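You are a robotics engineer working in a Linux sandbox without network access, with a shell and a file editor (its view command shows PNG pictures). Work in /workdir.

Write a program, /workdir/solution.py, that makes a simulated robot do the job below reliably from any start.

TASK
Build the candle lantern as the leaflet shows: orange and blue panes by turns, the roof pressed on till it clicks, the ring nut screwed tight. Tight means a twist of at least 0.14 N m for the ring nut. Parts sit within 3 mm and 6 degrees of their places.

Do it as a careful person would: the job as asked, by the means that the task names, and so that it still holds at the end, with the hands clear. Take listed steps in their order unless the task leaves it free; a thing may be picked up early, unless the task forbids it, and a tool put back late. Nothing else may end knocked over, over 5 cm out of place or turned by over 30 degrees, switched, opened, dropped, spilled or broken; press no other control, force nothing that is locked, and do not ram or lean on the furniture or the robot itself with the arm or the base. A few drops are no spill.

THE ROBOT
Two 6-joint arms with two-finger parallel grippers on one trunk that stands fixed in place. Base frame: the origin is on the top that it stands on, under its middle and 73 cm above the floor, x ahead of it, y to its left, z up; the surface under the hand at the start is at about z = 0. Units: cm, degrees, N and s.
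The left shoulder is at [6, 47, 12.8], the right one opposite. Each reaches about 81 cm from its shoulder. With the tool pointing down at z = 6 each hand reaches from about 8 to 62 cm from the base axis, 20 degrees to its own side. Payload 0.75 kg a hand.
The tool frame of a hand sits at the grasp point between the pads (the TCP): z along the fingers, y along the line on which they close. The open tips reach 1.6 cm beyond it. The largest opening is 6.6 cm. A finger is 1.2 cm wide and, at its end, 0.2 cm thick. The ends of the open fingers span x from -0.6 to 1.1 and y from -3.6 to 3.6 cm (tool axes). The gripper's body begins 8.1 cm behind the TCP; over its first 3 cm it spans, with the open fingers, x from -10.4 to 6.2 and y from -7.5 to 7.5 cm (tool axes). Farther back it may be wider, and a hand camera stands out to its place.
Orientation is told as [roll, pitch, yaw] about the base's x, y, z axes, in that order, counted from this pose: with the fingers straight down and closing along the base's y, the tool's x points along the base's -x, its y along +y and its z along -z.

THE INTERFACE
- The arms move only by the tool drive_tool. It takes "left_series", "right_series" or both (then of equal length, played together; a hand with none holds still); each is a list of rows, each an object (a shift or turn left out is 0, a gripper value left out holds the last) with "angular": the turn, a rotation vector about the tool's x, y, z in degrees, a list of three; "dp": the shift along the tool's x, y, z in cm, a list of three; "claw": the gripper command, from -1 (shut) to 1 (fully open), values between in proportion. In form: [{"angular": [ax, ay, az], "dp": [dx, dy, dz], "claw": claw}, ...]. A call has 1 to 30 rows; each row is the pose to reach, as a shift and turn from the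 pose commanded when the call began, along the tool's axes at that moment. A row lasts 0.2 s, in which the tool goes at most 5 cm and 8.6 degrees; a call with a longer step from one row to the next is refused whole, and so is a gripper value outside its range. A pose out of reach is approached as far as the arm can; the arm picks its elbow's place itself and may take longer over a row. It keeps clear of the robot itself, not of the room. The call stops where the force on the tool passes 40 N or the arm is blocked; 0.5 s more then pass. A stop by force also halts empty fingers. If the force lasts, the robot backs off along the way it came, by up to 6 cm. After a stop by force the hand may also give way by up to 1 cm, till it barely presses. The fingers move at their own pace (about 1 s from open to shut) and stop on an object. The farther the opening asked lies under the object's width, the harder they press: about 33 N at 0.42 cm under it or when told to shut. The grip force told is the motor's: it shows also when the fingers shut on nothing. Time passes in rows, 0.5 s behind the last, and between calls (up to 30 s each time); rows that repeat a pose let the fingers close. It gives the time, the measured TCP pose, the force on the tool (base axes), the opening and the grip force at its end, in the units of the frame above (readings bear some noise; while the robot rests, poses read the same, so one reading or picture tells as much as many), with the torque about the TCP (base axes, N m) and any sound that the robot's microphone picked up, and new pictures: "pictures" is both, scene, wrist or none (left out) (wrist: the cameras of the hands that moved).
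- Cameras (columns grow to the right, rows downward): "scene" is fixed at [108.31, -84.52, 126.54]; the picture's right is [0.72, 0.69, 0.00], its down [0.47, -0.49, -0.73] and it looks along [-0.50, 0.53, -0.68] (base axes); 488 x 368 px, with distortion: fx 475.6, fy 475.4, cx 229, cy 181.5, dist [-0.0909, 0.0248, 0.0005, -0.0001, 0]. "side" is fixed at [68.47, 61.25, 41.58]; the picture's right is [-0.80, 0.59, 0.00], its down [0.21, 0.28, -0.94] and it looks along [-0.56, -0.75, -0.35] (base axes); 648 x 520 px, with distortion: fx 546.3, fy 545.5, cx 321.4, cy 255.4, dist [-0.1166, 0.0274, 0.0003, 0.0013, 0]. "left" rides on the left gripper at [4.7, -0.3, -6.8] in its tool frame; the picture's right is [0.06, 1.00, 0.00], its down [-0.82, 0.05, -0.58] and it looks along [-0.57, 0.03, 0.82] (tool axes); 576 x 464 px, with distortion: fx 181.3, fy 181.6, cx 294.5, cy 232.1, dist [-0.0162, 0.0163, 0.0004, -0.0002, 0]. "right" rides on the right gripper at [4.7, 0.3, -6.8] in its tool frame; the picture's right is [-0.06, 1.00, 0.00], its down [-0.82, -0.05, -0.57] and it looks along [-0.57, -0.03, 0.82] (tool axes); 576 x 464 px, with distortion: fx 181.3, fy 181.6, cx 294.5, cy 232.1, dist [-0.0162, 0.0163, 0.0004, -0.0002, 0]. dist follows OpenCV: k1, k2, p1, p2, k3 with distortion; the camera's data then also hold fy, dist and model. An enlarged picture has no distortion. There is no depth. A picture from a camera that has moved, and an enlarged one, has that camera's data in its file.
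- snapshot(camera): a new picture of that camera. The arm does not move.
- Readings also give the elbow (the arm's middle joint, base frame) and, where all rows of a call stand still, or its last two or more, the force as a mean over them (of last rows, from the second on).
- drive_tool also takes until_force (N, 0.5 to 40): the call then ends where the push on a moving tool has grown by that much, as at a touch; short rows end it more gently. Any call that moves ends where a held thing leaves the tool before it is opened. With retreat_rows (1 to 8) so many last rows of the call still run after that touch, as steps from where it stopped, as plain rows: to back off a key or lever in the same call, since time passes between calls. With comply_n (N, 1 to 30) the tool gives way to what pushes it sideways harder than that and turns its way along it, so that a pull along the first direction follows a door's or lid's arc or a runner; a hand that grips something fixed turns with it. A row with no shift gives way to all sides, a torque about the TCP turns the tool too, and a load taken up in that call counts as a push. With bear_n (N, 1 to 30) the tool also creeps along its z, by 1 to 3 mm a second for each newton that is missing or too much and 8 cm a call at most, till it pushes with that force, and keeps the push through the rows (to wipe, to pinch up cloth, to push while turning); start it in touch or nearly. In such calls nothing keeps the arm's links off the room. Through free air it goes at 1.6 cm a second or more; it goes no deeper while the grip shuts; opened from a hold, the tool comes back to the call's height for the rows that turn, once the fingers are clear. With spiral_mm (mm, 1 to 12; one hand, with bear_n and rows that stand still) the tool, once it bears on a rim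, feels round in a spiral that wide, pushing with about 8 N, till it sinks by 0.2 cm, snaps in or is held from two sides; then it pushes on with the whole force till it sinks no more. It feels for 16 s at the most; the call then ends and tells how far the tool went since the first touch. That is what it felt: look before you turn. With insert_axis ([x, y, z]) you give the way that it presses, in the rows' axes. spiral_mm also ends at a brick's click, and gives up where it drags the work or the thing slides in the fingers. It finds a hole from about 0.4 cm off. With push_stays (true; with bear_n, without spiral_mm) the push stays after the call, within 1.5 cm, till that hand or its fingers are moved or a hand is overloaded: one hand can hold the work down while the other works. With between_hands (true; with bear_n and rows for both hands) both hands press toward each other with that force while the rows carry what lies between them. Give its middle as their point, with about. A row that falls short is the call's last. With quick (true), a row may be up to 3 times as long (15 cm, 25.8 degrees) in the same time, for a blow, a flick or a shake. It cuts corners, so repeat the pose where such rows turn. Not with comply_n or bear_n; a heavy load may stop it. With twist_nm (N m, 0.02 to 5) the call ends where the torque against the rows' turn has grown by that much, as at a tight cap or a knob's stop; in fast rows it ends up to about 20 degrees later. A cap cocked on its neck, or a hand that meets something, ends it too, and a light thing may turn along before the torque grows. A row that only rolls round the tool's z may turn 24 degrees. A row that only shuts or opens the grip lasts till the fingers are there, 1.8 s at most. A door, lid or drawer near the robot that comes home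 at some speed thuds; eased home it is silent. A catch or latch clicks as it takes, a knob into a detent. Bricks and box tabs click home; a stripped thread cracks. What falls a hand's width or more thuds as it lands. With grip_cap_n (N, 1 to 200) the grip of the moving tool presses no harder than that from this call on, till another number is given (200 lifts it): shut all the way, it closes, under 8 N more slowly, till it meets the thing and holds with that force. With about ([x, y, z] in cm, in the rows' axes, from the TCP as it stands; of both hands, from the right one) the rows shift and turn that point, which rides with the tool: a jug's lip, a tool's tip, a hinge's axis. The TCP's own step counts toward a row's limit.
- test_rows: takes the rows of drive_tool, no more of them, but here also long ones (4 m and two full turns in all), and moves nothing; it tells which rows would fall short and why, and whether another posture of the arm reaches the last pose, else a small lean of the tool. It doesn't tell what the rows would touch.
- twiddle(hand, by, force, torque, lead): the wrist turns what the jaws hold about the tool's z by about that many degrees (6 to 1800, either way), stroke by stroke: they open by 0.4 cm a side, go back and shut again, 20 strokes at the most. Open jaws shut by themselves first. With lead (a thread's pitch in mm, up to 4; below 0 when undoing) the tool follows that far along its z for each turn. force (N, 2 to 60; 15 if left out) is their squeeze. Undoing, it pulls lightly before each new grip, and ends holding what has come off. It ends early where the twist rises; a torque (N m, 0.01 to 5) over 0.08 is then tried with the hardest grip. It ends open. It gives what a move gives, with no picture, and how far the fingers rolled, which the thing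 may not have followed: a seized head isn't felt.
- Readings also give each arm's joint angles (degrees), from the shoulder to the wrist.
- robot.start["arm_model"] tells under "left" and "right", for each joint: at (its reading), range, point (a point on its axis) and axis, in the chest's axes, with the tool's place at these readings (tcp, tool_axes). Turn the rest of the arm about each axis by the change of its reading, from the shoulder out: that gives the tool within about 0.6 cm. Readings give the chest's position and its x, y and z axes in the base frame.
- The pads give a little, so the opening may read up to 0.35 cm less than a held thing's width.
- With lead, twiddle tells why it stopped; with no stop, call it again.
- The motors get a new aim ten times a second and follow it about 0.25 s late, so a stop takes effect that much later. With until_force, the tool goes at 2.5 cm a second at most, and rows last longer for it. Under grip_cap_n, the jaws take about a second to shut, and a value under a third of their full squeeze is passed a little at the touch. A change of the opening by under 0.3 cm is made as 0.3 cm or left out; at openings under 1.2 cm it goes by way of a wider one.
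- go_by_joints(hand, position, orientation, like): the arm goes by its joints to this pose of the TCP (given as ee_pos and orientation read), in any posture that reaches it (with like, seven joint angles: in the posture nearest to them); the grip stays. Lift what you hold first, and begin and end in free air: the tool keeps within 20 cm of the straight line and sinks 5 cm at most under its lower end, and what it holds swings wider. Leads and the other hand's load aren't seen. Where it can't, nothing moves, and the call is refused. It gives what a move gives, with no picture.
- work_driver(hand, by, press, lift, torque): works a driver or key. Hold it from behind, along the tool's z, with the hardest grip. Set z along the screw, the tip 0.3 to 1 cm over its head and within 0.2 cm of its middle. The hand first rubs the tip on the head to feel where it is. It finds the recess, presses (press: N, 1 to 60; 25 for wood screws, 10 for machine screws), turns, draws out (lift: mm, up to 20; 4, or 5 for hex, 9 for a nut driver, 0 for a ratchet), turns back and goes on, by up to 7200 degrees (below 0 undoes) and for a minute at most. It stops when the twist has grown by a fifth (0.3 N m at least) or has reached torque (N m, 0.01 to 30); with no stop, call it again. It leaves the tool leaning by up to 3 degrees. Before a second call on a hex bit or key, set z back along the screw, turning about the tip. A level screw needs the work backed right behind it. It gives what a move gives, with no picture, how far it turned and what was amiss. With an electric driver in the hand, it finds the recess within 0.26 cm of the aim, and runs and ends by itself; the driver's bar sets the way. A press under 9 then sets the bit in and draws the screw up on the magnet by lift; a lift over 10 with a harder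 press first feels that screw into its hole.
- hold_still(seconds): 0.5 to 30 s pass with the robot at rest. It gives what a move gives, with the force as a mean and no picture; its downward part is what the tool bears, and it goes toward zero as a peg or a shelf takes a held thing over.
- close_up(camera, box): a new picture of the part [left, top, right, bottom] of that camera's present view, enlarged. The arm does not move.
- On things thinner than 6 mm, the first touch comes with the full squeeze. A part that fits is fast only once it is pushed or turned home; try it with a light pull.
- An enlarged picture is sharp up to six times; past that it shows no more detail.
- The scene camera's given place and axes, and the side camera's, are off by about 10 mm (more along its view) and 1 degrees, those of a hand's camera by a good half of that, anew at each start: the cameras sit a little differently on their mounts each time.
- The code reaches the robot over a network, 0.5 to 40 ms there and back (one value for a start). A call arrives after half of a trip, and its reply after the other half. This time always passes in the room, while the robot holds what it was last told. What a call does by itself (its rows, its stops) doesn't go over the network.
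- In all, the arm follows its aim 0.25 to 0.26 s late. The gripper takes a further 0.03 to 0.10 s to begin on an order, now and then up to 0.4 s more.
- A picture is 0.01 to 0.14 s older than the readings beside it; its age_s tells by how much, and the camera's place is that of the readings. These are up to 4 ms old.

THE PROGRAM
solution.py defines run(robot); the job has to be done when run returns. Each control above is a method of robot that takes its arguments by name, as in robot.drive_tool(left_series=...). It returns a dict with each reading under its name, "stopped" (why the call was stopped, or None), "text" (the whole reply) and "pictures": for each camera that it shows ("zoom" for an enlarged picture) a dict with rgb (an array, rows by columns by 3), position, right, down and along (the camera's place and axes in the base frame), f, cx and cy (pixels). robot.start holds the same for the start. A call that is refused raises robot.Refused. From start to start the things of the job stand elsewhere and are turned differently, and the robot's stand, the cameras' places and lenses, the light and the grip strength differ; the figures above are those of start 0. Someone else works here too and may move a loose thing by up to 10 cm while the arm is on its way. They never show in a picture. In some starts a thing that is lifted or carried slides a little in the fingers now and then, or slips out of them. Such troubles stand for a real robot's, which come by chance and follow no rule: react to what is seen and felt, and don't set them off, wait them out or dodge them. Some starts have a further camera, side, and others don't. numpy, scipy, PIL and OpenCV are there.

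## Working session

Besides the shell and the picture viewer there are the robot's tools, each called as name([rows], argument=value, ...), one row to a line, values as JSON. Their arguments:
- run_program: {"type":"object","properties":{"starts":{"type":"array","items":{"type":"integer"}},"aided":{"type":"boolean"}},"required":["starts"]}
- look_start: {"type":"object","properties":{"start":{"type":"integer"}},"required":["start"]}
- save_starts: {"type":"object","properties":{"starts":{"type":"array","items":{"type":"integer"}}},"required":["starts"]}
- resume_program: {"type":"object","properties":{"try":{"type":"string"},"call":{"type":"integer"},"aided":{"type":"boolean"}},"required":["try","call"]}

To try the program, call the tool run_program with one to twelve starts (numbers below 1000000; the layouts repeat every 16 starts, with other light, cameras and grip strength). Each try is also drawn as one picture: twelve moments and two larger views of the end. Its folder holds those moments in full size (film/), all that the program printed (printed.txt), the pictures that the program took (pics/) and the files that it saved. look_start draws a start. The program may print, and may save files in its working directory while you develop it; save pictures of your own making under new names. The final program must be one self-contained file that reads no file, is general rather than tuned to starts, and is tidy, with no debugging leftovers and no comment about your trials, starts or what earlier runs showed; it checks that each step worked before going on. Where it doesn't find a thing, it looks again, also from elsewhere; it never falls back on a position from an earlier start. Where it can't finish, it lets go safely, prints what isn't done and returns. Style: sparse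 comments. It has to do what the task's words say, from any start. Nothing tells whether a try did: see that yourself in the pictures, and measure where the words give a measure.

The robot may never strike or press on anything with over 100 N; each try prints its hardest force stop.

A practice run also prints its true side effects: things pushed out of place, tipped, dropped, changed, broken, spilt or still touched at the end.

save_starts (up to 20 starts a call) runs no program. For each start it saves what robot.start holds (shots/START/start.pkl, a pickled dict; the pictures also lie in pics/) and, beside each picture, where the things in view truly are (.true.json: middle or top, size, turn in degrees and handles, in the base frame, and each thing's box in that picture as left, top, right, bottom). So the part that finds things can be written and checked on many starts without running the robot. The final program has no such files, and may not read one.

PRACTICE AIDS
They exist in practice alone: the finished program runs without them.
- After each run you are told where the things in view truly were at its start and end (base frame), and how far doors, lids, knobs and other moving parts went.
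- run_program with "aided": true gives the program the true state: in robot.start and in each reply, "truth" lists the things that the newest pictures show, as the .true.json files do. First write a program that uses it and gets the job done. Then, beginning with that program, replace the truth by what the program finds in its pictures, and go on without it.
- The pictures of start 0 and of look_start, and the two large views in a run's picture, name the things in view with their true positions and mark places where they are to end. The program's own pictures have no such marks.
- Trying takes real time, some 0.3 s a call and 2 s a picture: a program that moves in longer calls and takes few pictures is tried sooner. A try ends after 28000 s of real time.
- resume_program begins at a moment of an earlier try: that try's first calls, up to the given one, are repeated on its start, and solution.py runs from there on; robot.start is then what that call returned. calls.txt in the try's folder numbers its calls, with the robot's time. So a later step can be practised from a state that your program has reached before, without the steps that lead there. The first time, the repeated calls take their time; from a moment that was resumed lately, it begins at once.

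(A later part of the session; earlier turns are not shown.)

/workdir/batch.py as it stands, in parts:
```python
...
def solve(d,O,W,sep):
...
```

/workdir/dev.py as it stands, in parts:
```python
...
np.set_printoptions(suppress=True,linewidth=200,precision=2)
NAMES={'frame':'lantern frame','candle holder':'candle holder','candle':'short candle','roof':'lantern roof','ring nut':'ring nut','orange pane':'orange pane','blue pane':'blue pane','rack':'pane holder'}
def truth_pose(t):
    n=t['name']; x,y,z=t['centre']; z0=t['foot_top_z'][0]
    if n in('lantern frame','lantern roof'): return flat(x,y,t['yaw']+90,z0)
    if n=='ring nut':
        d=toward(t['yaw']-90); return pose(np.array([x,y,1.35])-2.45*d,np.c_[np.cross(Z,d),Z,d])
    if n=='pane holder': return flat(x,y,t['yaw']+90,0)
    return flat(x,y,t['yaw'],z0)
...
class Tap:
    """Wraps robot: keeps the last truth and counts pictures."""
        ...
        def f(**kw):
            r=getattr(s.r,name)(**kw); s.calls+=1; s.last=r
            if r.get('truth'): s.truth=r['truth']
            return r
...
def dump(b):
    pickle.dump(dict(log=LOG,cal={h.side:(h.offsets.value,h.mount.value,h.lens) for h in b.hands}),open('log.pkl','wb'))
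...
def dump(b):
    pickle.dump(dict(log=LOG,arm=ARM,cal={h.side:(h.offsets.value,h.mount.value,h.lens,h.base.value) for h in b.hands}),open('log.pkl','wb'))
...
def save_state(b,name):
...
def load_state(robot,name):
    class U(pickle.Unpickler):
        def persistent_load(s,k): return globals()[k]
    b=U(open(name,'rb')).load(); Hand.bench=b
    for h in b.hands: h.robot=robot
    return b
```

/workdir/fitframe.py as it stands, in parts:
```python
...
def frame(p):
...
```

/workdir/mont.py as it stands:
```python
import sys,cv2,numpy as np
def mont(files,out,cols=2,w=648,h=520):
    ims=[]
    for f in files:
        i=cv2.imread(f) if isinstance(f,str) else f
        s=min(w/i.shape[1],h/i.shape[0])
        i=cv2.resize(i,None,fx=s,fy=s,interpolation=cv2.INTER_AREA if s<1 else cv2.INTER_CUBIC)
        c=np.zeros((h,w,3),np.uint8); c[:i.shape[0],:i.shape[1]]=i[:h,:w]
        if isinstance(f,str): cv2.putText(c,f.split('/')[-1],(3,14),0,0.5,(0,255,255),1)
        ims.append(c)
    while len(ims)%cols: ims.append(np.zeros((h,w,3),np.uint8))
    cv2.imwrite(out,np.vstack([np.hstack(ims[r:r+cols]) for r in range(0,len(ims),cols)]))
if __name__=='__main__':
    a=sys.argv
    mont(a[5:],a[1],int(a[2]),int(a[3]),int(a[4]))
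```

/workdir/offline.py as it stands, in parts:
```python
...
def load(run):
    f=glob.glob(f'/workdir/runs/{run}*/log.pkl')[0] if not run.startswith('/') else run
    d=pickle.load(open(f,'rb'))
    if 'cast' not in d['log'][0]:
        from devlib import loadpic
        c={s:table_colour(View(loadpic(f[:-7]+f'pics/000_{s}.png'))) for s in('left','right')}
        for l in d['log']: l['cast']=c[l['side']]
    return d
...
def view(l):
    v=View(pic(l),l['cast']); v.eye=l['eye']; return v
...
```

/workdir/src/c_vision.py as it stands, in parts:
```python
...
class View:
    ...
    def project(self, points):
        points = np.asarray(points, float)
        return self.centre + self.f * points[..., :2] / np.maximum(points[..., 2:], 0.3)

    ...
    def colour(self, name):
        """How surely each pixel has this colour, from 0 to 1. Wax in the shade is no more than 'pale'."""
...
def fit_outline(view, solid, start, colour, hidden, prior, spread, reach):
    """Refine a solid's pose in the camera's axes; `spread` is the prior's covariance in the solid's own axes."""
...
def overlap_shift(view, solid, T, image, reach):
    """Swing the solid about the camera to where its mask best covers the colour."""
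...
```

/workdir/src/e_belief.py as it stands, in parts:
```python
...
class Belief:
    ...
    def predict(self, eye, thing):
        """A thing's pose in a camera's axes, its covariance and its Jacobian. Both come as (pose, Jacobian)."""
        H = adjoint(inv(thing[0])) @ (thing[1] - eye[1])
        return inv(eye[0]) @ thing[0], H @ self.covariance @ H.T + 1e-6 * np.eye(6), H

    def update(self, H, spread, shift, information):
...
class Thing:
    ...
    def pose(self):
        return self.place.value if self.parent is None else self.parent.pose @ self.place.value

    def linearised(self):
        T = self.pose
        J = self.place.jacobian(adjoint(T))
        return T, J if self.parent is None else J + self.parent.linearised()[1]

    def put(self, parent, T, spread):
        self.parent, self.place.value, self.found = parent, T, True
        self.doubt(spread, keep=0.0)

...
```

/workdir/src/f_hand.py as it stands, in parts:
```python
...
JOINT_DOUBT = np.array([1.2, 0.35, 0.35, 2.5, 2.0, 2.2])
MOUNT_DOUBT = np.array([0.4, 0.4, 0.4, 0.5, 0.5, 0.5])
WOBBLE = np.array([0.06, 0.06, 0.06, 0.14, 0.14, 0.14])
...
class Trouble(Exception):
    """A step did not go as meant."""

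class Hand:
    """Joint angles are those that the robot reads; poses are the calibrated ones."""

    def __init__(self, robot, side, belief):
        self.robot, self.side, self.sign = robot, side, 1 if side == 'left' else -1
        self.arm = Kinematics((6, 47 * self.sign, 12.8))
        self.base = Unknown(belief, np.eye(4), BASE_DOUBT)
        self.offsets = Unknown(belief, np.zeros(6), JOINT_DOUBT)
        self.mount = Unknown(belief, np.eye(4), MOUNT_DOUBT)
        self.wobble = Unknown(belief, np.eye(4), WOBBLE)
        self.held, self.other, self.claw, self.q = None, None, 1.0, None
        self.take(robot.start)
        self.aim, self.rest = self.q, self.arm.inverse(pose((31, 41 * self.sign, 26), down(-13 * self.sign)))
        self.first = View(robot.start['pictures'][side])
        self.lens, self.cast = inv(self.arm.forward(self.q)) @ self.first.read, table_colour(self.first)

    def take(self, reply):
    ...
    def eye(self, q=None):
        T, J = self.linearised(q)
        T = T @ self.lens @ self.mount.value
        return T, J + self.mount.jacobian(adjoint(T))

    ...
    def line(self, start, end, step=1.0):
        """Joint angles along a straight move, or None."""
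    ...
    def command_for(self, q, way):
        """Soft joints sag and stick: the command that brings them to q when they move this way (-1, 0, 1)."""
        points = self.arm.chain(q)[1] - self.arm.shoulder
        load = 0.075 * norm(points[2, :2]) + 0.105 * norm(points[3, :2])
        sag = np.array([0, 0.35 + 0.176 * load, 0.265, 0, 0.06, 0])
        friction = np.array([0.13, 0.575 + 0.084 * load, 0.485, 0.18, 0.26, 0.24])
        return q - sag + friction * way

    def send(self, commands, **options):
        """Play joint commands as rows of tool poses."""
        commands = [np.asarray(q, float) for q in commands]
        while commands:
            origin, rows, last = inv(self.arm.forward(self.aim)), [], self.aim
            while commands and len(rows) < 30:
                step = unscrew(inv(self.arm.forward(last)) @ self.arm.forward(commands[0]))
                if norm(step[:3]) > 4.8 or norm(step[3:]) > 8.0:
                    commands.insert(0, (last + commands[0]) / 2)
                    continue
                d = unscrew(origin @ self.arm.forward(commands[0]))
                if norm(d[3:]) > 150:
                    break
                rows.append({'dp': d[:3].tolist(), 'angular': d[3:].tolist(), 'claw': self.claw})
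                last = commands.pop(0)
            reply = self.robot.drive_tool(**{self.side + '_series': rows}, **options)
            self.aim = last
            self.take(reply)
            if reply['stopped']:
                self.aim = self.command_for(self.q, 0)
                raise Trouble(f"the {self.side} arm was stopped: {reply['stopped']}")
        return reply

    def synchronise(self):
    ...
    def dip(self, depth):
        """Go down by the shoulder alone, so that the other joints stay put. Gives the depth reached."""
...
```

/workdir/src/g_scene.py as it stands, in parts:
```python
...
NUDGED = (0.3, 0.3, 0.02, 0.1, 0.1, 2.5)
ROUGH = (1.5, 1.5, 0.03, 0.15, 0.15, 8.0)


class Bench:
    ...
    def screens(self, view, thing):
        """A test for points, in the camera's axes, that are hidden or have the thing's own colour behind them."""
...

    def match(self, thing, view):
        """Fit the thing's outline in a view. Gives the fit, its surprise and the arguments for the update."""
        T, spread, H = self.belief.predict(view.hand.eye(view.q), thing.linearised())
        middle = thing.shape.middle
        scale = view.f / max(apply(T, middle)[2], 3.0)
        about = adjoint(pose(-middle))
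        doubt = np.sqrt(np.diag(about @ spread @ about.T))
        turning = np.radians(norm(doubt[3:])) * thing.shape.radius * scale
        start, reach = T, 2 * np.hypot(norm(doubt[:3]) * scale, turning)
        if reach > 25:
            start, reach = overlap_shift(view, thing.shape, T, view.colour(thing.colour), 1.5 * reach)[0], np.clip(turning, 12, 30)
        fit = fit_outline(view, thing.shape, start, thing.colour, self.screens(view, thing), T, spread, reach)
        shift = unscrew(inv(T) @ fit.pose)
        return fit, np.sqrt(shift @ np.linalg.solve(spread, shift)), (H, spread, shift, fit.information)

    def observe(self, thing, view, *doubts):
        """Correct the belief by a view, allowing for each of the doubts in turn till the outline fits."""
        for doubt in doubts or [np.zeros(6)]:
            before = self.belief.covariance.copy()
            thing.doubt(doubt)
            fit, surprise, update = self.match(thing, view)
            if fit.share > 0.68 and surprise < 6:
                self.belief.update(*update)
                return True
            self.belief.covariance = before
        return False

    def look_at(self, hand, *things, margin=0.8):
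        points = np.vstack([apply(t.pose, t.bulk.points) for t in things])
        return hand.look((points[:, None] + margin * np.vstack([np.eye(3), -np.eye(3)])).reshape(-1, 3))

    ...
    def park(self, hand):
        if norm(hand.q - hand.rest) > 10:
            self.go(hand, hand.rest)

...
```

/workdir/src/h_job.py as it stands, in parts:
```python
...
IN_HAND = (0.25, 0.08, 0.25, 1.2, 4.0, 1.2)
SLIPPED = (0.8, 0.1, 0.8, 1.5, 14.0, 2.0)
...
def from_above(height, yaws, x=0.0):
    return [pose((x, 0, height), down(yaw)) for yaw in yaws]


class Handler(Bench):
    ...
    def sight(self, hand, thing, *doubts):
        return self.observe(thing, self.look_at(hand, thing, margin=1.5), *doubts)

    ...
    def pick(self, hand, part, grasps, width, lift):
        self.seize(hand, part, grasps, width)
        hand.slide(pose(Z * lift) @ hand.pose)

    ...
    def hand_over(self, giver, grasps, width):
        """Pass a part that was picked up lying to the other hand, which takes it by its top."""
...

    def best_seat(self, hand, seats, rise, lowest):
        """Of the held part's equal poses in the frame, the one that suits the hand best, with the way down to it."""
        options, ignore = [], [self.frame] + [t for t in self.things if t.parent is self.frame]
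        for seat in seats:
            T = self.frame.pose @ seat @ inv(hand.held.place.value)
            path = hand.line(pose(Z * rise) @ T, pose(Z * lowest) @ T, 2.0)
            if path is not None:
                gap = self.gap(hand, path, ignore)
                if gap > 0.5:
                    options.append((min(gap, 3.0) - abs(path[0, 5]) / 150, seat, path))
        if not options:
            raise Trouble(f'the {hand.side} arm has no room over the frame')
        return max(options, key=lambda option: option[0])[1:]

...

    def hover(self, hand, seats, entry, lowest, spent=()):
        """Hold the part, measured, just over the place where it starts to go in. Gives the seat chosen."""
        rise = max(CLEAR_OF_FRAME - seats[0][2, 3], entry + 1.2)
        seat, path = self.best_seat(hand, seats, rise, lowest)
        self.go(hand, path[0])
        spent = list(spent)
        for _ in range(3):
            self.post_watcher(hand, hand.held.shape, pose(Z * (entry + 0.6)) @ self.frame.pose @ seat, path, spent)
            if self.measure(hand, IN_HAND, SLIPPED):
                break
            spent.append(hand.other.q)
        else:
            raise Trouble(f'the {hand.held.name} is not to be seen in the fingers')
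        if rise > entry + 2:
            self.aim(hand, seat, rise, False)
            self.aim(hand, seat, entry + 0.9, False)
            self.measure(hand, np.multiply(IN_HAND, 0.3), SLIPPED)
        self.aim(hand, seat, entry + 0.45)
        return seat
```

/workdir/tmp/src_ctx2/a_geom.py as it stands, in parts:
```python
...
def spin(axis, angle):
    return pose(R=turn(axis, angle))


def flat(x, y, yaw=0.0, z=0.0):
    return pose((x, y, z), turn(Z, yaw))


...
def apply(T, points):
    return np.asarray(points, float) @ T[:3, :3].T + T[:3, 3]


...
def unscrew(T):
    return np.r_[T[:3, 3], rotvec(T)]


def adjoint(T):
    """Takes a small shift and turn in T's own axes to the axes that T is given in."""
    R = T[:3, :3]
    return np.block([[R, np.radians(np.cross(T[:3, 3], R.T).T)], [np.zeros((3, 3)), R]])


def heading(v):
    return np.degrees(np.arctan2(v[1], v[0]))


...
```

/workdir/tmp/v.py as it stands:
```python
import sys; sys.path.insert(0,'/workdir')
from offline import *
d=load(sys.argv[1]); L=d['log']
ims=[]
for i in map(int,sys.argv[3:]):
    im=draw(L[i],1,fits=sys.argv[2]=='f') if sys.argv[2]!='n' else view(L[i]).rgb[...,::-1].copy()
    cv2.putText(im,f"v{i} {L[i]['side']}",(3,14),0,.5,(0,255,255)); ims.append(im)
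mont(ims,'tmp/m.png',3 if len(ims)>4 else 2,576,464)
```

```bash
cd /workdir
head -22 runs/015_start2/printed.txt | cut -c1-150; python - <<'E'
from offline import *
d=load('015_start2')
for i,l in enumerate(d['log']): print(i,l['side'][0],[(f[0],round(f[2],2),round(f[3],1)) for f in l.get('fits',[])],end='; ')
for s,c in d['cal'].items(): print(s,c[0],unscrew(c[1]),unscrew(c[3]))
E
python tmp/v.py 015_start2 f 21 22 26 30 31 32
```

```text
candle holder opening 2.85 call 46
hover [-0.02 -0.    1.77 -0.09  0.   -0.11] held [ -0.04  -0.02   0.04   0.03  -0.15 -90.14] call 58
dip 0.8804064503319191 [ 0.6  2.6 -0.3]
down [-0.01  0.13 -0.03  0.21  0.13  0.14] [1.4 3.1 2.7] []
  press 0.5 [-0.   -0.02 -0.09] [-0.1 -0.6  7.8] []
  press 1.0 [-0.01 -0.09 -0.09] [-1.2 -5.2 14.6] []
  press 1.5 [-0.02 -0.18 -0.26] [-2.3 -4.4 18.2] []
  v19 l frame share 0.93 n 790 surprise 5.3 shift [ 0.09  0.03  0.12  0.03 -0.08 -0.08] 0.11s
TRUE [([0.0, 0.0], [1.4, 6.6], 0)]
candle opening 2.02 call 77
  v21 r candle share 0.34 n 67 surprise 4.7 shift [ 1.38 -0.31  0.07  1.5  10.03  0.07] 0.06s
  v21 r candle share 0.38 n 68 surprise 3.4 shift [ 2.79 -0.12 -0.12 -0.   -3.62 -0.01] 0.05s
  v22 r candle share 0.61 n 59 surprise 6.0 shift [ 0.26  0.89 -0.25 -4.01 -5.48 -0.25] 0.05s
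  v22 r candle share 0.63 n 57 surprise 11.0 shift [ 2.92  1.57  3.42 -7.23 13.12  0.19] 0.04s
  v26 l frame share 0.78 n 391 surprise 6.3 shift [ 0.14 -0.1  -0.22 -0.24  0.16 -0.05] 0.03s
hover [-0.05 -0.01  2.22  0.1   0.04 -0.02] held [ 0.05  0.01 -0.08  0.84  0.13  0.43] call 91
dip 1.6299020058997993 [-0.6  2.6  0.2]
down [-0.03 -0.12  0.07 -0.11  0.01 -0.25] [ 2.  -7.   0.5] []
  press 0.5 [ 0.04 -0.08 -0.23] [ 0.3 -0.9 10.4] []
  press 1.0 [ 0.16 -0.08 -0.23] [-0.6  0.2 15.9] []
  press 1.5 [ 0.32 -0.09 -0.23] [ 0.7  1.  18.1] []
  v27 r frame share 0.79 n 624 surprise 4.4 shift [-0.25  0.06  0.1   0.02  0.04 -0.09] 0.09s
0 r [(0, np.float64(1.0), np.float64(1.7)), (0, np.float64(1.0), np.float64(0.1))]; 1 r [(0, np.float64(1.0), np.float64(1.9)), (0, np.float64(1.0), np.float64(0.5))]; 2 r [(0, np.float64(0.97), np.float64(1.4)), (0, np.float64(0.98), np.float64(1.1))]; 3 r [(0, np.float64(0.98), np.float64(1.5)), (0, np.float64(0.99), np.float64(1.4))]; 4 r [(0, np.float64(1.0), np.float64(0.7)), (0, np.float64(1.0), np.float64(0.7))]; 5 r [(0, np.float64(0.94), np.float64(1.9)), (0, np.float64(0.95), np.float64(1.7))]; 6 r [(0, np.float64(0.99), np.float64(0.9)), (0, np.float64(0.99), np.float64(0.8))]; 7 l [(0, np.float64(0.56), np.float64(4.1))]; 8 l [(0, np.float64(0.67), np.float64(4.2))]; 9 l [(0, np.float64(0.13), np.float64(2.3))]; 10 l [(0, np.float64(0.94), np.float64(4.5)), (0, np.float64(0.94), np.float64(0.2))]; 11 l [(0, np.float64(0.89), np.float64(3.7)), (0, np.float64(1.0), np.float64(0.5))]; 12 l [(0, np.float64(1.0), np.float64(2.8)), (0, np.float64(1.0), np.float64(1.5))]; 13 l [(0, np.float64(0.98), np.float64(1.4)), (0, np.float64(0.98), np.float64(1.0))]; 14 r [(1, np.float64(0.94), np.float64(1.0))]; 15 l [(0, np.float64(0.93), np.float64(1.1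)), (1, np.float64(0.89), np.float64(1.1))]; 16 r [(0, np.float64(0.99), np.float64(2.2)), (1, np.float64(0.96), np.float64(2.1))]; 17 l [(0, np.float64(0.88), np.float64(1.8)), (1, np.float64(0.95), np.float64(1.8))]; 18 r [(0, np.float64(0.97), np.float64(1.9)), (1, np.float64(0.97), np.float64(0.7))]; 19 l [(0, np.float64(0.93), np.float64(5.3)), (1, np.float64(0.95), np.float64(1.1))]; 20 l [(2, np.float64(1.0), np.float64(1.7))]; 21 r [(0, np.float64(0.95), np.float64(2.1)), (2, np.float64(0.34), np.float64(4.7)), (2, np.float64(0.38), np.float64(3.4))]; 22 r [(0, np.float64(0.99), np.float64(1.3)), (2, np.float64(0.61), np.float64(6.0)), (2, np.float64(0.63), np.float64(11.0))]; 23 r [(0, np.float64(1.0), np.float64(0.7)), (2, np.float64(0.98), np.float64(0.5))]; 24 l [(0, np.float64(0.98), np.float64(3.5)), (2, np.float64(0.98), np.float64(1.3))]; 25 r [(0, np.float64(0.96), np.float64(3.0)), (2, np.float64(0.86), np.float64(1.3))]; 26 l [(0, np.float64(0.78), np.float64(6.3)), (2, np.float64(0.97), np.float64(1.6))]; 27 r [(0, np.float64(0.79), np.float64(4.4)), (2, np.float64(0.6), np.float64(2.3))]; 28 r [(0, np.float64(0.99), np.float64(3.8))]; 29 r [(0, np.float64(0.98), np.float64(2.8))]; 30 r [(3, np.float64(1.0), np.float64(1.7))]; 31 l [(0, np.float64(0.95), np.float64(1.5)), (3, np.float64(1.0), np.float64(0.5))]; 32 r [(0, np.float64(1.0), np.float64(3.0)), (3, np.float64(0.89), np.float64(1.7))]; left [ 0.381  0.099 -0.099  0.184  2.687  1.177] [-1.007 -0.354 -2.154 -0.427  0.085  0.081] [ 0.248 -0.009  0.114  0.008  0.013 -0.002]
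right [ 0.34   0.009  0.264  1.484 -1.88   0.189] [-0.152 -0.049 -0.941 -0.241  0.289  0.26 ] [-0.156 -0.386  0.085 -0.013 -0.029 -0.002]
```

View /workdir/tmp/m.png

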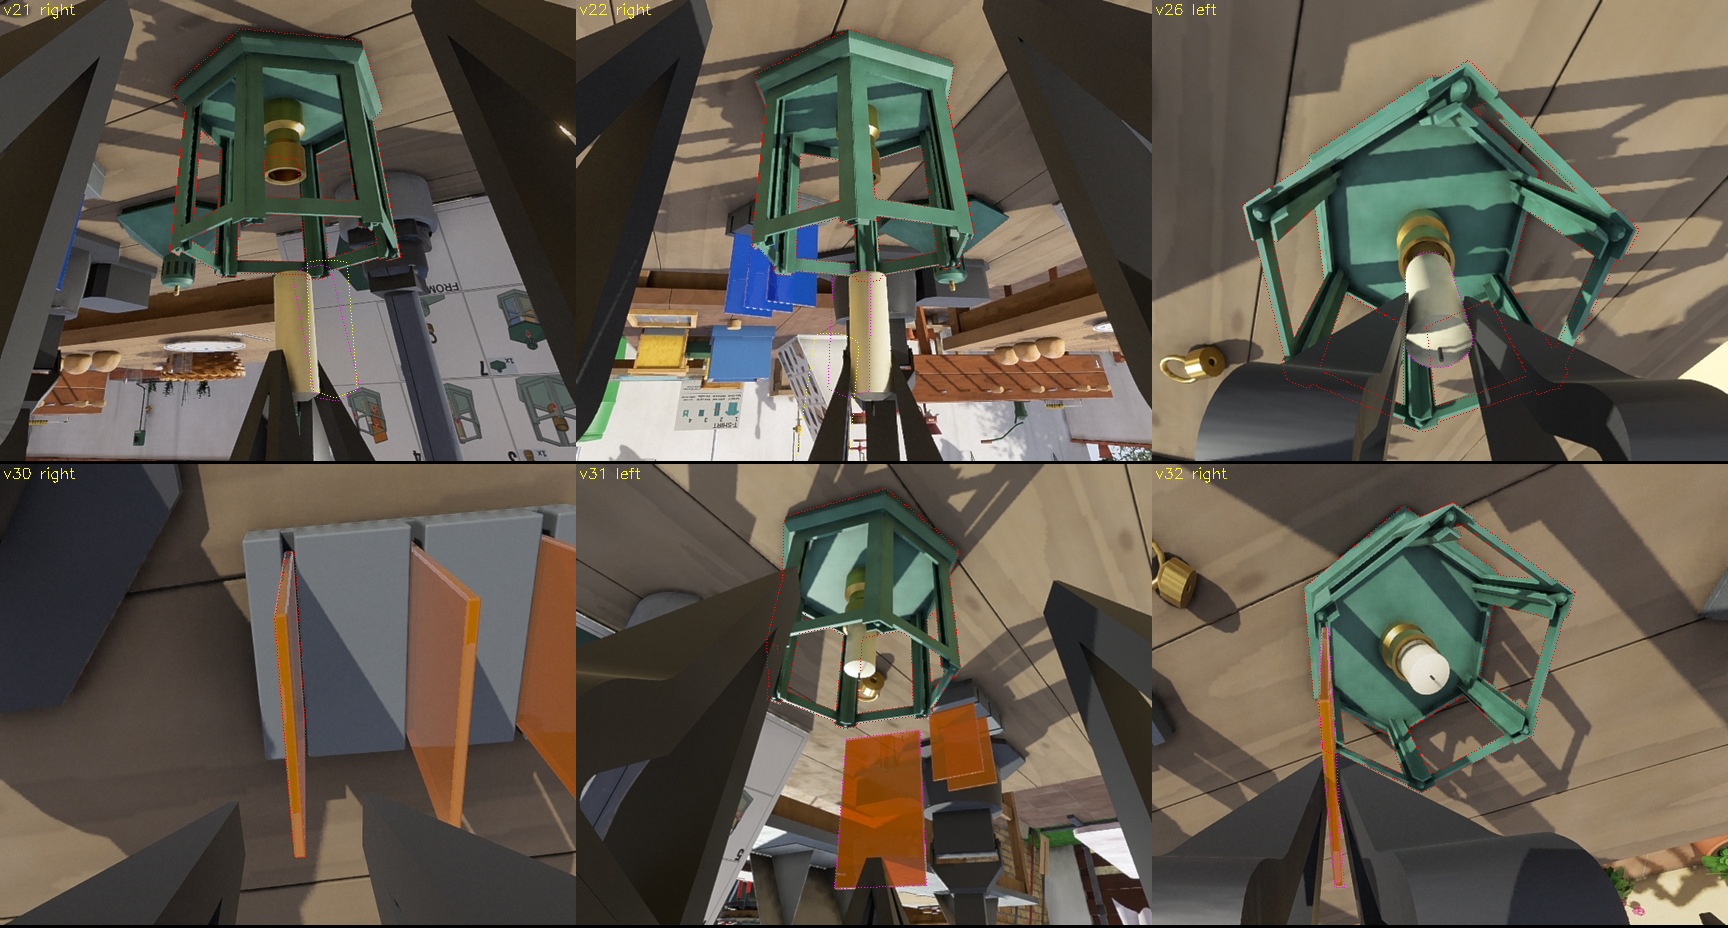

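```bash
cd /workdir && python - <<'E'
from offline import *
d=load('015_start2'); L=d['log']
for n in (30,31,32):
    l=L[n]; tr=l['truth']; F=[t for t in tr if t['name']=='lantern frame']; P=[t for t in tr if t['name']=='orange pane']
    print(n,[(t['centre'],t['yaw']) for t in F],[(t['centre'],t['yaw'],t['tilt']) for t in P])
    print('   belief',apply(l['things'][0],[0,0,5.75]),heading(l['things'][0][:3,0]),apply(l['things'][3],[0,0,5]))
    f={x[0]:x[1] for x in l['fits']}
    if 0 in f and 3 in f:
        r=inv(f[0])@f[3]; k=round(heading(r[:3,3])/60); r=spin(Z,-60*k)@r; print('   rel in view',r[:3,3],r[:3,2],r[:3,0])
for a in d['arm'][-8:]: print(a[0],a[1]-a[2],a[3],a[6])
for n in (21,22):
    v=view(L[n]); print(L[n]['cast'],v.rgb[330,295],v.red[330,295],v.blue[330,295],v.light[330,295])
for r in glob.glob('runs/01[0-5]*/log.pkl'):
    c=pickle.load(open(r,'rb'))['cal']; print(r[5:16],*[unscrew(x[1]) for x in c.values()])
E
```

```text
30 [([19.3, -3.8, 5.8], 163.0)] [([15.3, -33.9, 5.6], 177.0, 1), ([15.5, -29.9, 5.6], 177.0, 1), ([15.7, -25.9, 5.6], 177.0, 1)]
   belief [18.99  -3.846  5.909] -106.17965029623193 [ 15.3 -33.9   5.6]
31 [([19.3, -3.8, 5.8], 163.0)] [([17.5, -9.1, 17.8], 163.0, 0), ([15.5, -29.9, 5.6], 177.0, 1), ([15.7, -25.9, 5.6], 177.0, 1)]
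   belief [18.948 -3.866  5.909] -106.22681774528235 [17.397 -9.355 17.879]
   rel in view [ 5.724 -0.105 12.727] [0.    0.003 1.   ] [-0.005 -1.     0.003]
32 [([19.3, -3.8, 5.8], 163.0)] [([17.5, -9.1, 17.8], 163.0, 0), ([15.5, -29.9, 5.6], 177.0, 1), ([15.7, -25.9, 5.6], 177.0, 1)]
   belief [18.957 -3.819  5.893] -106.29253390867339 [17.29  -9.288 17.874]
   rel in view [ 5.509 -0.059 12.781] [ 0.002 -0.     1.   ] [ 0.001 -1.    -0.   ]
left [-0.148 -0.317 -0.666  0.001  0.079 -0.049] [-0.8 -0.3  0. ] 129
left [-0.169 -0.227 -0.865 -0.305 -0.193  0.216] [-2.2  3.6 -1.9] 130
right [ 0.035 -2.001 -0.001 -0.122 -0.184  0.148] [0.8 3.9 1.5] 133
right [-0.071  0.667 -0.24   0.101 -0.021  0.012] [-1.2 -1.7  7. ] 134
right [-0.086  0.879 -0.096  0.1   -0.028 -0.003] [-0.5 -3.4 11.6] 135
right [-0.098  1.111  0.081  0.1   -0.086 -0.013] [-1.1 -3.6 13.2] 136
right [-0.091  1.355  0.222  0.1   -0.121 -0.005] [-0.4 -0.2 20.1] 137
right [ 0.    -1.174 -0.265  0.    -0.06   0.   ] [-1.4 -2.8 -2.6] 138
(np.float32(0.13167608), np.float32(-0.20429578)) [151 128  80] 0.022324681 -0.21832421 4.9475465
(np.float32(0.13167608), np.float32(-0.20429578)) [197 183 146] -0.060492396 0.03025128 5.2667875
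011_start15 [ 0.004 -0.625 -0.086  0.561  0.315  0.069] [-0.193 -0.037 -0.041  0.302  0.272  0.098]
014_start3/ [ 0.412  0.086 -0.817 -0.225  0.518  0.315] [ 0.144 -0.368  0.063  0.478 -0.192  0.155]
010_start7/ [ 0.394 -0.184 -0.453  0.38   0.257  0.087] [ 0.091  0.618  0.182 -0.2    0.053 -0.173]
011_start6/ [ 0.189  0.139 -0.72   0.416  0.074 -0.096] [-0.335  0.03  -0.425 -0.921 -0.134  0.079]
013_start3/ [ 0.405  0.062 -0.764 -0.222  0.464  0.387] [ 0.146 -0.369  0.056  0.518 -0.157  0.076]
011_start13 [ 0.095 -0.062  0.314 -0.425  0.129 -0.105] [ 0.267 -0.291  0.004 -0.203 -0.223 -0.063]
011_start5/ [ 0.714  0.052 -0.076 -0.579 -0.563 -0.403] [ 0.086 -0.276 -0.504 -0.072 -0.022  0.107]
012_start3/ [ 0.418  0.055 -0.782 -0.243  0.499  0.325] [ 0.118 -0.363  0.016  0.437 -0.211  0.062]
011_start0/ [ 0.501  0.083  0.259 -0.046  0.377  0.168] [-0.065 -0.411 -0.96  -0.333 -0.013 -0.185]
015_start2/ [-1.007 -0.354 -2.154 -0.427  0.085  0.081] [-0.152 -0.049 -0.941 -0.241  0.289  0.26 ]
011_start2/ [-1.022 -0.345 -2.188 -0.469  0.132  0.235] [-0.168 -0.099 -0.913 -0.309  0.277  0.255]
015_start3/ [ 0.383  0.059 -0.786 -0.251  0.481  0.34 ] [ 0.133 -0.363  0.087  0.515 -0.11   0.072]
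011_start12 [ 0.358 -0.17  -0.807 -0.846 -0.333 -0.365] [-0.194 -0.433 -0.135 -0.015  0.024  0.164]
011_start9/ [ 0.612  0.317  1.241 -0.116  0.318  0.437] [ 0.292  0.782 -1.998 -0.082 -0.354 -0.097]
```

```bash
cd /workdir && python - <<'E'
s=open('src/f_hand.py').read()
s=s.replace("MOUNT_DOUBT = np.array([0.4, 0.4, 0.4, 0.5, 0.5, 0.5])","MOUNT_DOUBT = np.array([0.55, 0.55, 1.2, 0.55, 0.55, 0.45])")
s=s.replace("""            if reply['stopped']:
                self.aim = self.command_for(self.q, 0)
                raise Trouble(f"the {self.side} arm was stopped: {reply['stopped']}")
        return reply
""","""            if reply['stopped']:
                self.aim = self.q
                raise Stopped(f"the {self.side} arm {reply['stopped']}")
""")
s=s.replace('''class Hand:''','''class Stopped(Trouble):
    """The robot ended a move early."""


class Hand:''')
s=s.replace("""            self.take(reply)
            if reply['stopped']:""","""            self.take(reply)
            self.heard += [line for line in reply['text'].splitlines() if line.startswith('heard')]
            if reply['stopped']:""")
s=s.replace("self.held, self.other, self.claw, self.q = None, None, 1.0, None","self.held, self.other, self.claw, self.q, self.heard = None, None, 1.0, None, []")
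open('src/f_hand.py','w').write(s)
s=open('src/e_belief.py').read()
s=s.replace(" + 1e-6 * np.eye(6), H",", H")
open('src/e_belief.py','w').write(s)
s=open('src/g_scene.py').read()
a=s.index("    def match"); b=s.index("    def observe")
s=s[:a]+'''    def match(self, thing, view):
        """Fit the thing's outline in a view. Gives the fit, its surprise and the arguments for the update."""
        T, spread, H = self.belief.predict(view.hand.eye(view.q), thing.linearised())
        shape, hidden = thing.shape, self.screens(view, thing)
        middle, about = apply(T, shape.middle), adjoint(pose(shape.middle))
        depth = np.r_[middle @ T[:3, :3], 0, 0, 0] * EDGE_BIAS / shape.radius
        spread = spread + about @ (np.diag(FIT_BIAS ** 2) + np.outer(depth, depth)) @ about.T
        centred = np.linalg.solve(about, np.linalg.solve(about, spread).T)
        sideways = np.cross(middle @ T[:3, :3] / norm(middle), np.eye(3))
        scale = view.f / max(middle[2], 3.0)
        turning = np.radians(np.sqrt(np.trace(centred[3:, 3:]))) * shape.radius * scale
        reach = 2.2 * np.hypot(np.sqrt(np.trace(sideways @ centred[:3, :3] @ sideways.T)) * scale, turning)
        fit = fit_outline(view, shape, T, thing.colour, hidden, T, spread, min(reach, 45))
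        if fit.share < 0.85 and reach > 25:
            start = overlap_shift(view, shape, T, view.colour(thing.colour), 1.5 * reach)[0]
            other = fit_outline(view, shape, start, thing.colour, hidden, T, spread, np.clip(turning, 15, 35))
            fit = other if other.share > fit.share + 0.03 else fit
        shift = unscrew(inv(T) @ fit.pose)
        return fit, np.sqrt(shift @ np.linalg.solve(spread, shift)), (H, spread, shift, fit.information)

'''+s[b:]
s=s.replace("ROUGH = (1.5, 1.5, 0.03, 0.15, 0.15, 8.0)\n","ROUGH = (1.5, 1.5, 0.03, 0.15, 0.15, 8.0)\nEDGE_BIAS, FIT_BIAS = 0.04, np.array([0.02, 0.02, 0.02, 0.1, 0.1, 0.1])\n")
open('src/g_scene.py','w').write(s)
s=open('src/h_job.py').read()
s=s.replace("def best_seat(self, hand, seats, rise, lowest):","def best_seat(self, hand, seats, rise, lowest, roll):")
s=s.replace("options.append((min(gap, 3.0) - abs(path[0, 5]) / 150, seat, path))","options.append((min(gap, 3.0) - abs(path[0, 5] - roll) / 150, seat, path))")
s=s.replace("def hover(self, hand, seats, entry, lowest, spent=()):","def hover(self, hand, seats, entry, lowest, spent=(), roll=0):").replace("self.best_seat(hand, seats, rise, lowest)","self.best_seat(hand, seats, rise, lowest, roll)")
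open('src/h_job.py','w').write(s)
s=open('dev.py').read()
s=s.replace("    for h in b.hands: h.robot=robot\n    return b","    for h in b.hands: h.robot=robot; h.heard=[]\n    return b")
open('dev.py','w').write(s)
E
cp solution.py tmp/sol_upto_roof.py
cat > solution.py <<'E'
import sys; sys.path.insert(0,'/workdir')
from dev import *
def nut_truth(robot): return [(t['centre'],t['foot_top_z'],t['yaw'],t['tilt']) for t in robot.truth if t['name'] in('ring nut','lantern roof')]
def run(robot):
    robot=Tap(robot); b=load_state(robot,'/workdir/runs/015_start3/roofed.pkl')
    try:
        b.roof.put(b.frame,flat(0,0,0,10.7),(.05,.05,.05,.2,.2,.3))
        nut=b.nut; b.park(b.left)
        grasps=[pose((0,.6,.7-.2*s),np.c_[s*Z,-s*X,-Y]) for s in(1,-1)]; print([np.linalg.det(g) for g in grasps])
        b.pick(b.right,nut,grasps,2.68,5); print('giver',b.right.opening)
        b.hand_over(b.right,from_above(3.8,(0,180),0),.49); hand=b.left; print('taker',hand.opening,hand.q,b.right.q)
        b.sight(b.right,nut,IN_HAND,SLIPPED); b.sight(hand,nut); print('held',unscrew(nut.place.value@pose(R=DOWN)),nut_truth(robot))
        b.park(b.right)
        seat=b.hover(hand,[flat(0,0,y,10.7+CHIMNEY_TOP) for y in range(0,360,20)],1.03,0,roll=-160); print('hover',unscrew(inv(b.frame.pose@seat)@nut.pose),hand.q,nut_truth(robot))
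        save_state(b,'nut.pkl')
        print('dip',hand.dip(1.0),hand.force,unscrew(inv(b.frame.pose@seat)@nut.pose)); b.look_at(b.right,nut,b.roof); print(nut_truth(robot))
    except Exception: traceback.print_exc(file=sys.stdout)
    dump(b)
E
```

```text
(no output)
```

resume_program(try="015_start3", call=302, aided=true)

```text
start 3: the program ran to its end; ended at 537 s after 43 calls; force stops 0; side effects: lamp eye is still touched; picture: runs/016_start3/film.png
truly, at the start (base frame, cm): lantern frame middle [23.5, -7.3, 5.8], turned -1.0 degrees; candle holder middle [9.4, -12.5, 2.6], turned 0.0 degrees; short candle middle [31.2, 7.0, 2.9], turned -57.0 degrees; orange pane middle [18.4, -39.7, 5.6], turned 163.0 degrees; orange pane middle [19.6, -35.9, 5.6], turned 163.0 degrees; orange pane middle [20.7, -32.1, 5.6], turned 163.0 degrees; blue pane middle [24.7, 17.7, 5.6], turned -167.0 degrees; blue pane middle [23.8, 21.6, 5.6], turned -167.0 degrees; blue pane middle [22.9, 25.5, 5.6], turned -167.0 degrees; lantern roof middle [4.5, 15.5, 4.2], turned 179.0 degrees; ring nut middle [15.4, -24.4, 1.4], turned -23.0 degrees; pane holder middle [23.8, 21.5, 1.3], turned 103.0 degrees; pane holder middle [19.6, -35.8, 1.3], turned 73.0 degrees
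truly, at the end (base frame, cm): lantern frame middle [18.2, 4.1, 5.8], turned -3.0 degrees; candle holder middle [18.2, 4.2, 4.0], turned 59.0 degrees; short candle middle [18.2, 4.2, 7.7], turned -5.0 degrees; orange pane middle [17.9, -1.6, 6.4], turned 177.0 degrees; orange pane middle [23.3, 6.7, 6.4], turned -63.0 degrees; orange pane middle [13.3, 7.2, 6.4], turned -122.0 degrees; blue pane middle [23.0, 1.0, 6.4], turned 57.0 degrees; blue pane middle [18.4, 9.8, 6.4], turned 177.0 degrees; blue pane middle [13.0, 1.6, 6.4], turned 117.0 degrees; lantern roof middle [18.2, 4.1, 14.9], turned 178.0 degrees; ring nut middle [18.3, 3.8, 21.4], turned -93.0 degrees; pane holder middle [23.7, 21.6, 1.3], turned 103.0 degrees; pane holder middle [19.6, -35.7, 1.3], turned 71.0 degrees; leaflet middle [-16.9, -8.3, 13.3], turned 89.0 degrees
[np.float64(1.0), np.float64(1.0)]
  v0 r ring nut share 1.00 n 217 surprise 0.7 shift [-0.02 -0.13  0.05  0.04 -0.82  0.02] 0.04s
giver 2.55
  v1 r ring nut share 1.00 n 189 surprise 0.4 shift [-0.03 -0.03 -0.09  0.47  0.44 -0.13] 0.04s
  v2 l ring nut share 0.96 n 93 surprise 2.4 shift [-0.26  0.04 -0.03 -0.93  2.37 -0.14] 0.04s
taker 0.42 [-61.34  -0.25  88.94 -10.79  39.1  -43.56] [ 60.16  -8.25  87.24   6.51  55.34 140.47]
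  v3 r ring nut share 0.96 n 141 surprise 0.6 shift [-0.01 -0.08  0.04  0.4  -2.52 -0.21] 0.03s
  v4 l ring nut share 0.80 n 59 surprise 1.6 shift [-0.02  0.04 -0.22  0.2   0.07  0.61] 0.02s
held [  0.05   0.01   3.81   4.39   0.   179.64] [([18.2, 4.1, 14.9], [10.7, 19.1], 178.0, 0), ([29.1, -0.2, 31.1], [28.0, 34.2], 178.0, 51)]
  v5 r frame share 0.97 n 115 surprise 2.1 shift [-0.54  0.18 -0.02 -0.22 -0.04 -0.35] 0.05s
  v5 r ring nut share 0.90 n 29 surprise 1.9 shift [-0.07 -0.07 -0.09  0.61 -7.15 -0.11] 0.02s
  v6 l frame share 0.00 n 0 surprise 0.0 shift [0. 0. 0. 0. 0. 0.] 0.01s
  v6 l ring nut share 0.75 n 36 surprise 1.2 shift [-0.05  0.02 -0.08  0.37  1.69  0.23] 0.03s
hover [-0.    0.02  1.52  0.22 -0.14  0.06] [ -75.43   26.48   51.52    3.94  110.76 -161.44] [([18.2, 4.1, 14.9], [10.7, 19.1], 178.0, 0), ([18.2, 4.0, 22.3], [19.6, 24.9], -93.0, 5)]
STATE nut.pkl call 41
dip 0.8631964022876168 [-0.6  0.9  1.4] [0.15 0.11 0.66 0.01 0.56 0.12]
[([18.2, 4.1, 14.9], [10.7, 19.1], 178.0, 0), ([18.3, 3.8, 21.4], [18.7, 24.1], -93.0, 6)]
```

```bash
cd /workdir && python tmp/v.py 016 f 1 2 3 4 5 7
```

```text
(no output)
```

View /workdir/tmp/m.png

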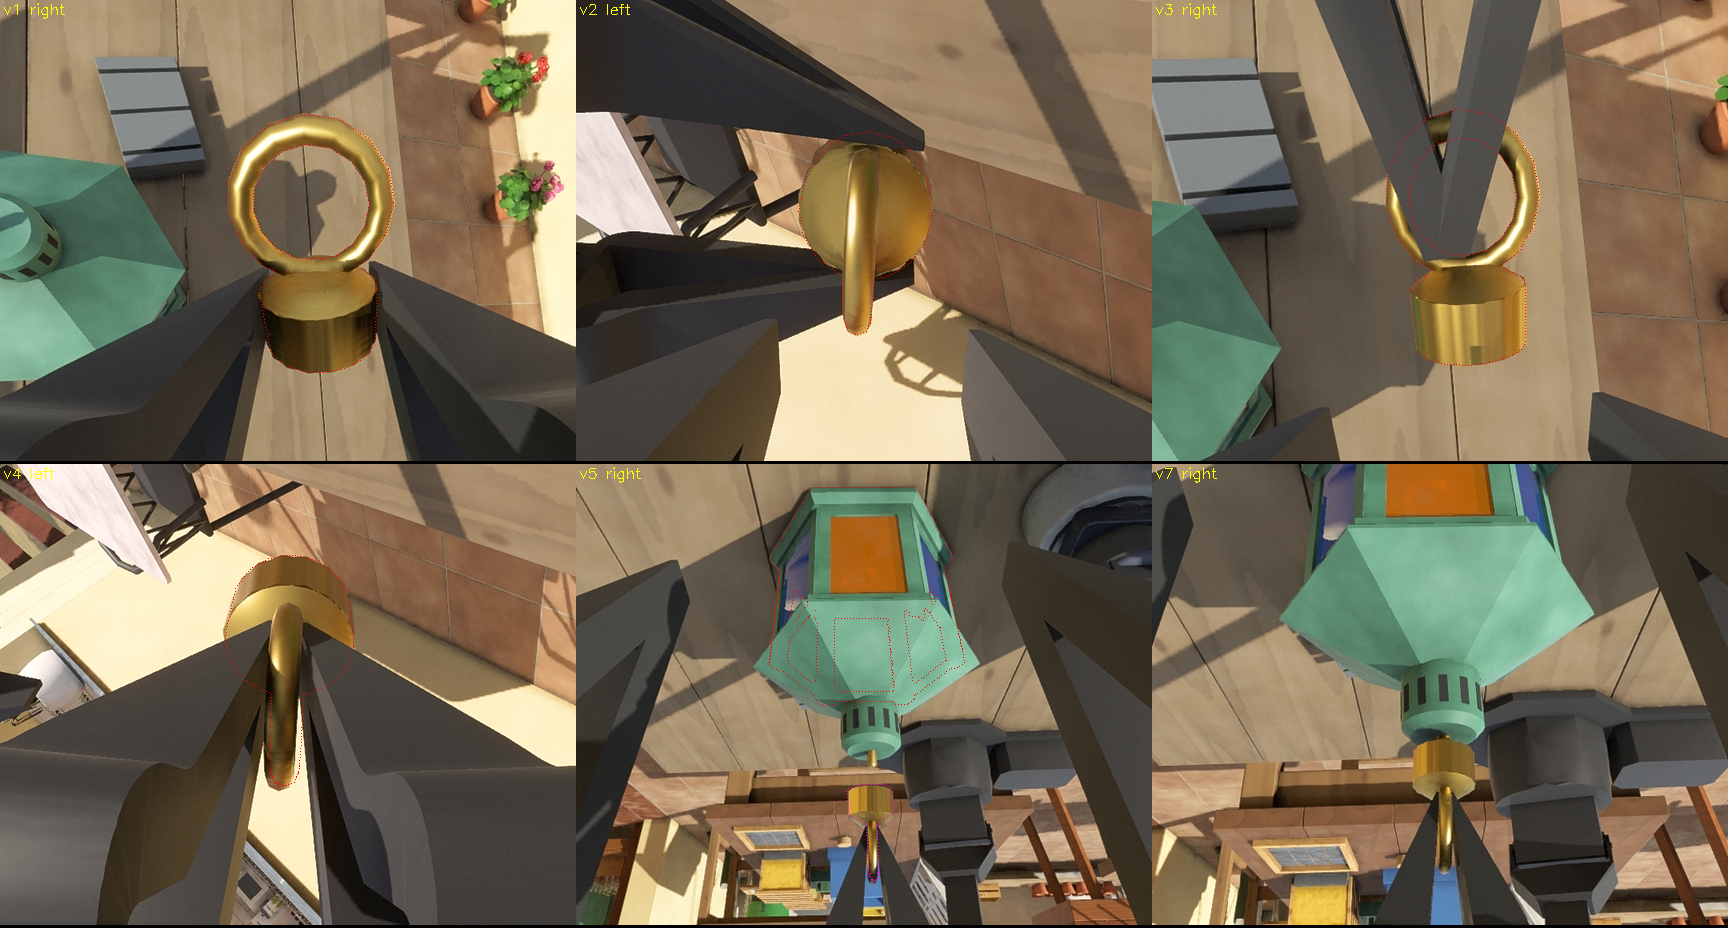

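```bash
cd /workdir && cat > solution.py <<'E'
import sys; sys.path.insert(0,'/workdir')
from dev import *
def nut_truth(robot): return [(t['centre'],t['foot_top_z'],t['yaw'],t['tilt']) for t in robot.truth if t['name'] in('ring nut','lantern roof')]
def run(robot):
    robot=Tap(robot); b=load_state(robot,'/workdir/runs/016_start3/nut.pkl')
    try:
        nut=b.nut; hand=b.left; seat=flat(0,0,0,10.7+CHIMNEY_TOP)
        def st(tag,pic=True):
            if pic: b.look_at(b.right,nut,b.roof,margin=0)
            print(tag,'q5 %.1f lag %.2f'%(hand.q[5],hand.aim[5]-hand.q[5]),(inv(b.frame.pose@seat)@nut.pose)[:3,3],hand.force,'Tz %.2f'%hand.torque[2],'op',hand.opening,nut_truth(robot) if pic else '',hand.heard)
        print(hand.dip(1.0)); st('dip')
        for k in range(2): hand.send([hand.aim+SHOULDER*.35]*3); st('press',k==1)
        for k in range(11):
            hand.send([hand.aim+ROLL*5*i for i in (1,2,3,4,5,6,6,6)],twist_nm=.12); st('roll',k%2==0)
        save_state(b,'nut2.pkl')
    except Exception: traceback.print_exc(file=sys.stdout); st('end')
    dump(b)
E
```

```text
(no output)
```

resume_program(try="016_start3", call=343, aided=true)

```text
start 3: the program ran to its end; ended at 566 s after 22 calls; force stops 0; side effects: lamp eye is still touched; picture: runs/017_start3/film.png
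truly, at the start (base frame, cm): lantern frame middle [23.5, -7.3, 5.8], turned -1.0 degrees; candle holder middle [9.4, -12.5, 2.6], turned 0.0 degrees; short candle middle [31.2, 7.0, 2.9], turned -57.0 degrees; orange pane middle [18.4, -39.7, 5.6], turned 163.0 degrees; orange pane middle [19.6, -35.9, 5.6], turned 163.0 degrees; orange pane middle [20.7, -32.1, 5.6], turned 163.0 degrees; blue pane middle [24.7, 17.7, 5.6], turned -167.0 degrees; blue pane middle [23.8, 21.6, 5.6], turned -167.0 degrees; blue pane middle [22.9, 25.5, 5.6], turned -167.0 degrees; lantern roof middle [4.5, 15.5, 4.2], turned 179.0 degrees; ring nut middle [15.4, -24.4, 1.4], turned -23.0 degrees; pane holder middle [23.8, 21.5, 1.3], turned 103.0 degrees; pane holder middle [19.6, -35.8, 1.3], turned 73.0 degrees
truly, at the end (base frame, cm): lantern frame middle [18.2, 4.1, 5.8], turned -3.0 degrees; orange pane middle [17.9, -1.6, 6.4], turned 177.0 degrees; orange pane middle [23.3, 6.7, 6.4], turned -63.0 degrees; blue pane middle [23.0, 0.9, 6.4], turned 57.0 degrees; blue pane middle [18.4, 9.8, 6.4], turned 177.0 degrees; blue pane middle [13.1, 1.5, 6.4], turned 117.0 degrees; lantern roof middle [18.2, 4.1, 14.9], turned 178.0 degrees; ring nut middle [18.2, 3.8, 21.3], turned -60.0 degrees; pane holder middle [23.7, 21.6, 1.3], turned 103.0 degrees; pane holder middle [19.6, -35.7, 1.3], turned 71.0 degrees; leaflet middle [-16.9, -8.3, 13.3], turned 89.0 degrees
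0.8631794581009764
dip q5 -161.5 lag 0.05 [-0.14 -0.09  0.66] [-0.5  1.3  1.3] Tz 0.00 op 0.42 [([18.2, 4.1, 14.9], [10.7, 19.1], 178.0, 0), ([18.3, 3.8, 21.4], [18.7, 24.1], -93.0, 6)] []
press q5 -161.5 lag 0.07 [-0.16 -0.1   0.58] [-0.2  0.9  7.3] Tz 0.01 op 0.42  []
press q5 -161.5 lag 0.05 [-0.15 -0.09  0.59] [-0.6  4.3  5.1] Tz -0.04 op 0.42 [([18.2, 4.1, 14.9], [10.7, 19.1], 178.0, 0), ([18.3, 3.8, 21.4], [18.6, 24.2], -93.0, 11)] []
roll q5 -131.6 lag 0.17 [-0.05 -0.01  0.55] [-0.2 -0.6 14.9] Tz 0.02 op 0.42 [([18.2, 4.1, 14.9], [10.7, 19.1], 178.0, 0), ([18.2, 3.9, 21.3], [18.6, 24.0], -119.0, 7)] []
roll q5 -101.7 lag 0.30 [-0.04  0.09  0.53] [-2.9  5.3  8.4] Tz 0.06 op 0.42  []
roll q5 -71.9 lag 0.48 [0.05 0.09 0.56] [-2.1  6.4  6.7] Tz 0.05 op 0.42 [([18.2, 4.1, 14.9], [10.7, 19.1], 178.0, 0), ([18.3, 3.9, 21.3], [18.7, 24.0], -179.0, 7)] []
roll q5 -41.8 lag 0.38 [0.1  0.05 0.55] [-3.4  5.6  8.8] Tz 0.01 op 0.42  []
roll q5 -11.7 lag 0.30 [0.17 0.06 0.53] [-2.   8.8  7.4] Tz 0.02 op 0.42 [([18.2, 4.1, 14.9], [10.7, 19.1], 178.0, 0), ([18.2, 3.8, 21.3], [18.6, 24.0], 122.0, 7)] []
roll q5 18.3 lag 0.30 [ 0.25 -0.09  0.52] [-1.8  8.8  3.6] Tz 0.01 op 0.42  []
roll q5 48.3 lag 0.27 [ 0.22 -0.17  0.47] [-2.6  8.   6.3] Tz 0.02 op 0.42 [([18.2, 4.1, 14.9], [10.7, 19.1], 178.0, 0), ([18.3, 3.9, 21.3], [18.6, 24.0], 57.0, 7)] []
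roll q5 78.1 lag 0.47 [ 0.18 -0.23  0.47] [-0.6  5.1  9.4] Tz 0.04 op 0.42  []
roll q5 108.1 lag 0.43 [ 0.1  -0.29  0.44] [-1.4  6.9  4.3] Tz -0.01 op 0.42 [([18.2, 4.1, 14.9], [10.7, 19.1], 178.0, 0), ([18.3, 3.9, 21.3], [18.6, 24.0], -2.0, 7)] []
roll q5 138.2 lag 0.31 [-0.01 -0.2   0.47] [-2.6  5.9  3.7] Tz 0.04 op 0.42  []
roll q5 168.1 lag 0.42 [-0.07 -0.1   0.49] [-2.2  3.6  9.2] Tz 0.00 op 0.42 [([18.2, 4.1, 14.9], [10.7, 19.1], 178.0, 0), ([18.2, 3.8, 21.3], [18.6, 24.0], -60.0, 7)] []
STATE nut2.pkl call 22
```

```bash
cd /workdir && tail -4 runs/016_start3/calls.txt | cut -c1-200
```

```text
342 535.4 s drive_tool
343 536.3 s drive_tool
344 537.4 s drive_tool
345 537.4 s close_up
```

```bash
cd /workdir && python - <<'E'
from offline import *
L=load('017')['log']; ims=[]
for l in L[:8]:
    v=view(l); c=v.project(apply(inv(l['eye'])@l['things'][10],[0,0,1.])).astype(int); ims.append(v.rgb[max(c[1]-70,0):c[1]+90,c[0]-80:c[0]+80,::-1].copy())
mont(ims,'tmp/m.png',4,440,440)
E
```

```text
(no output)
```

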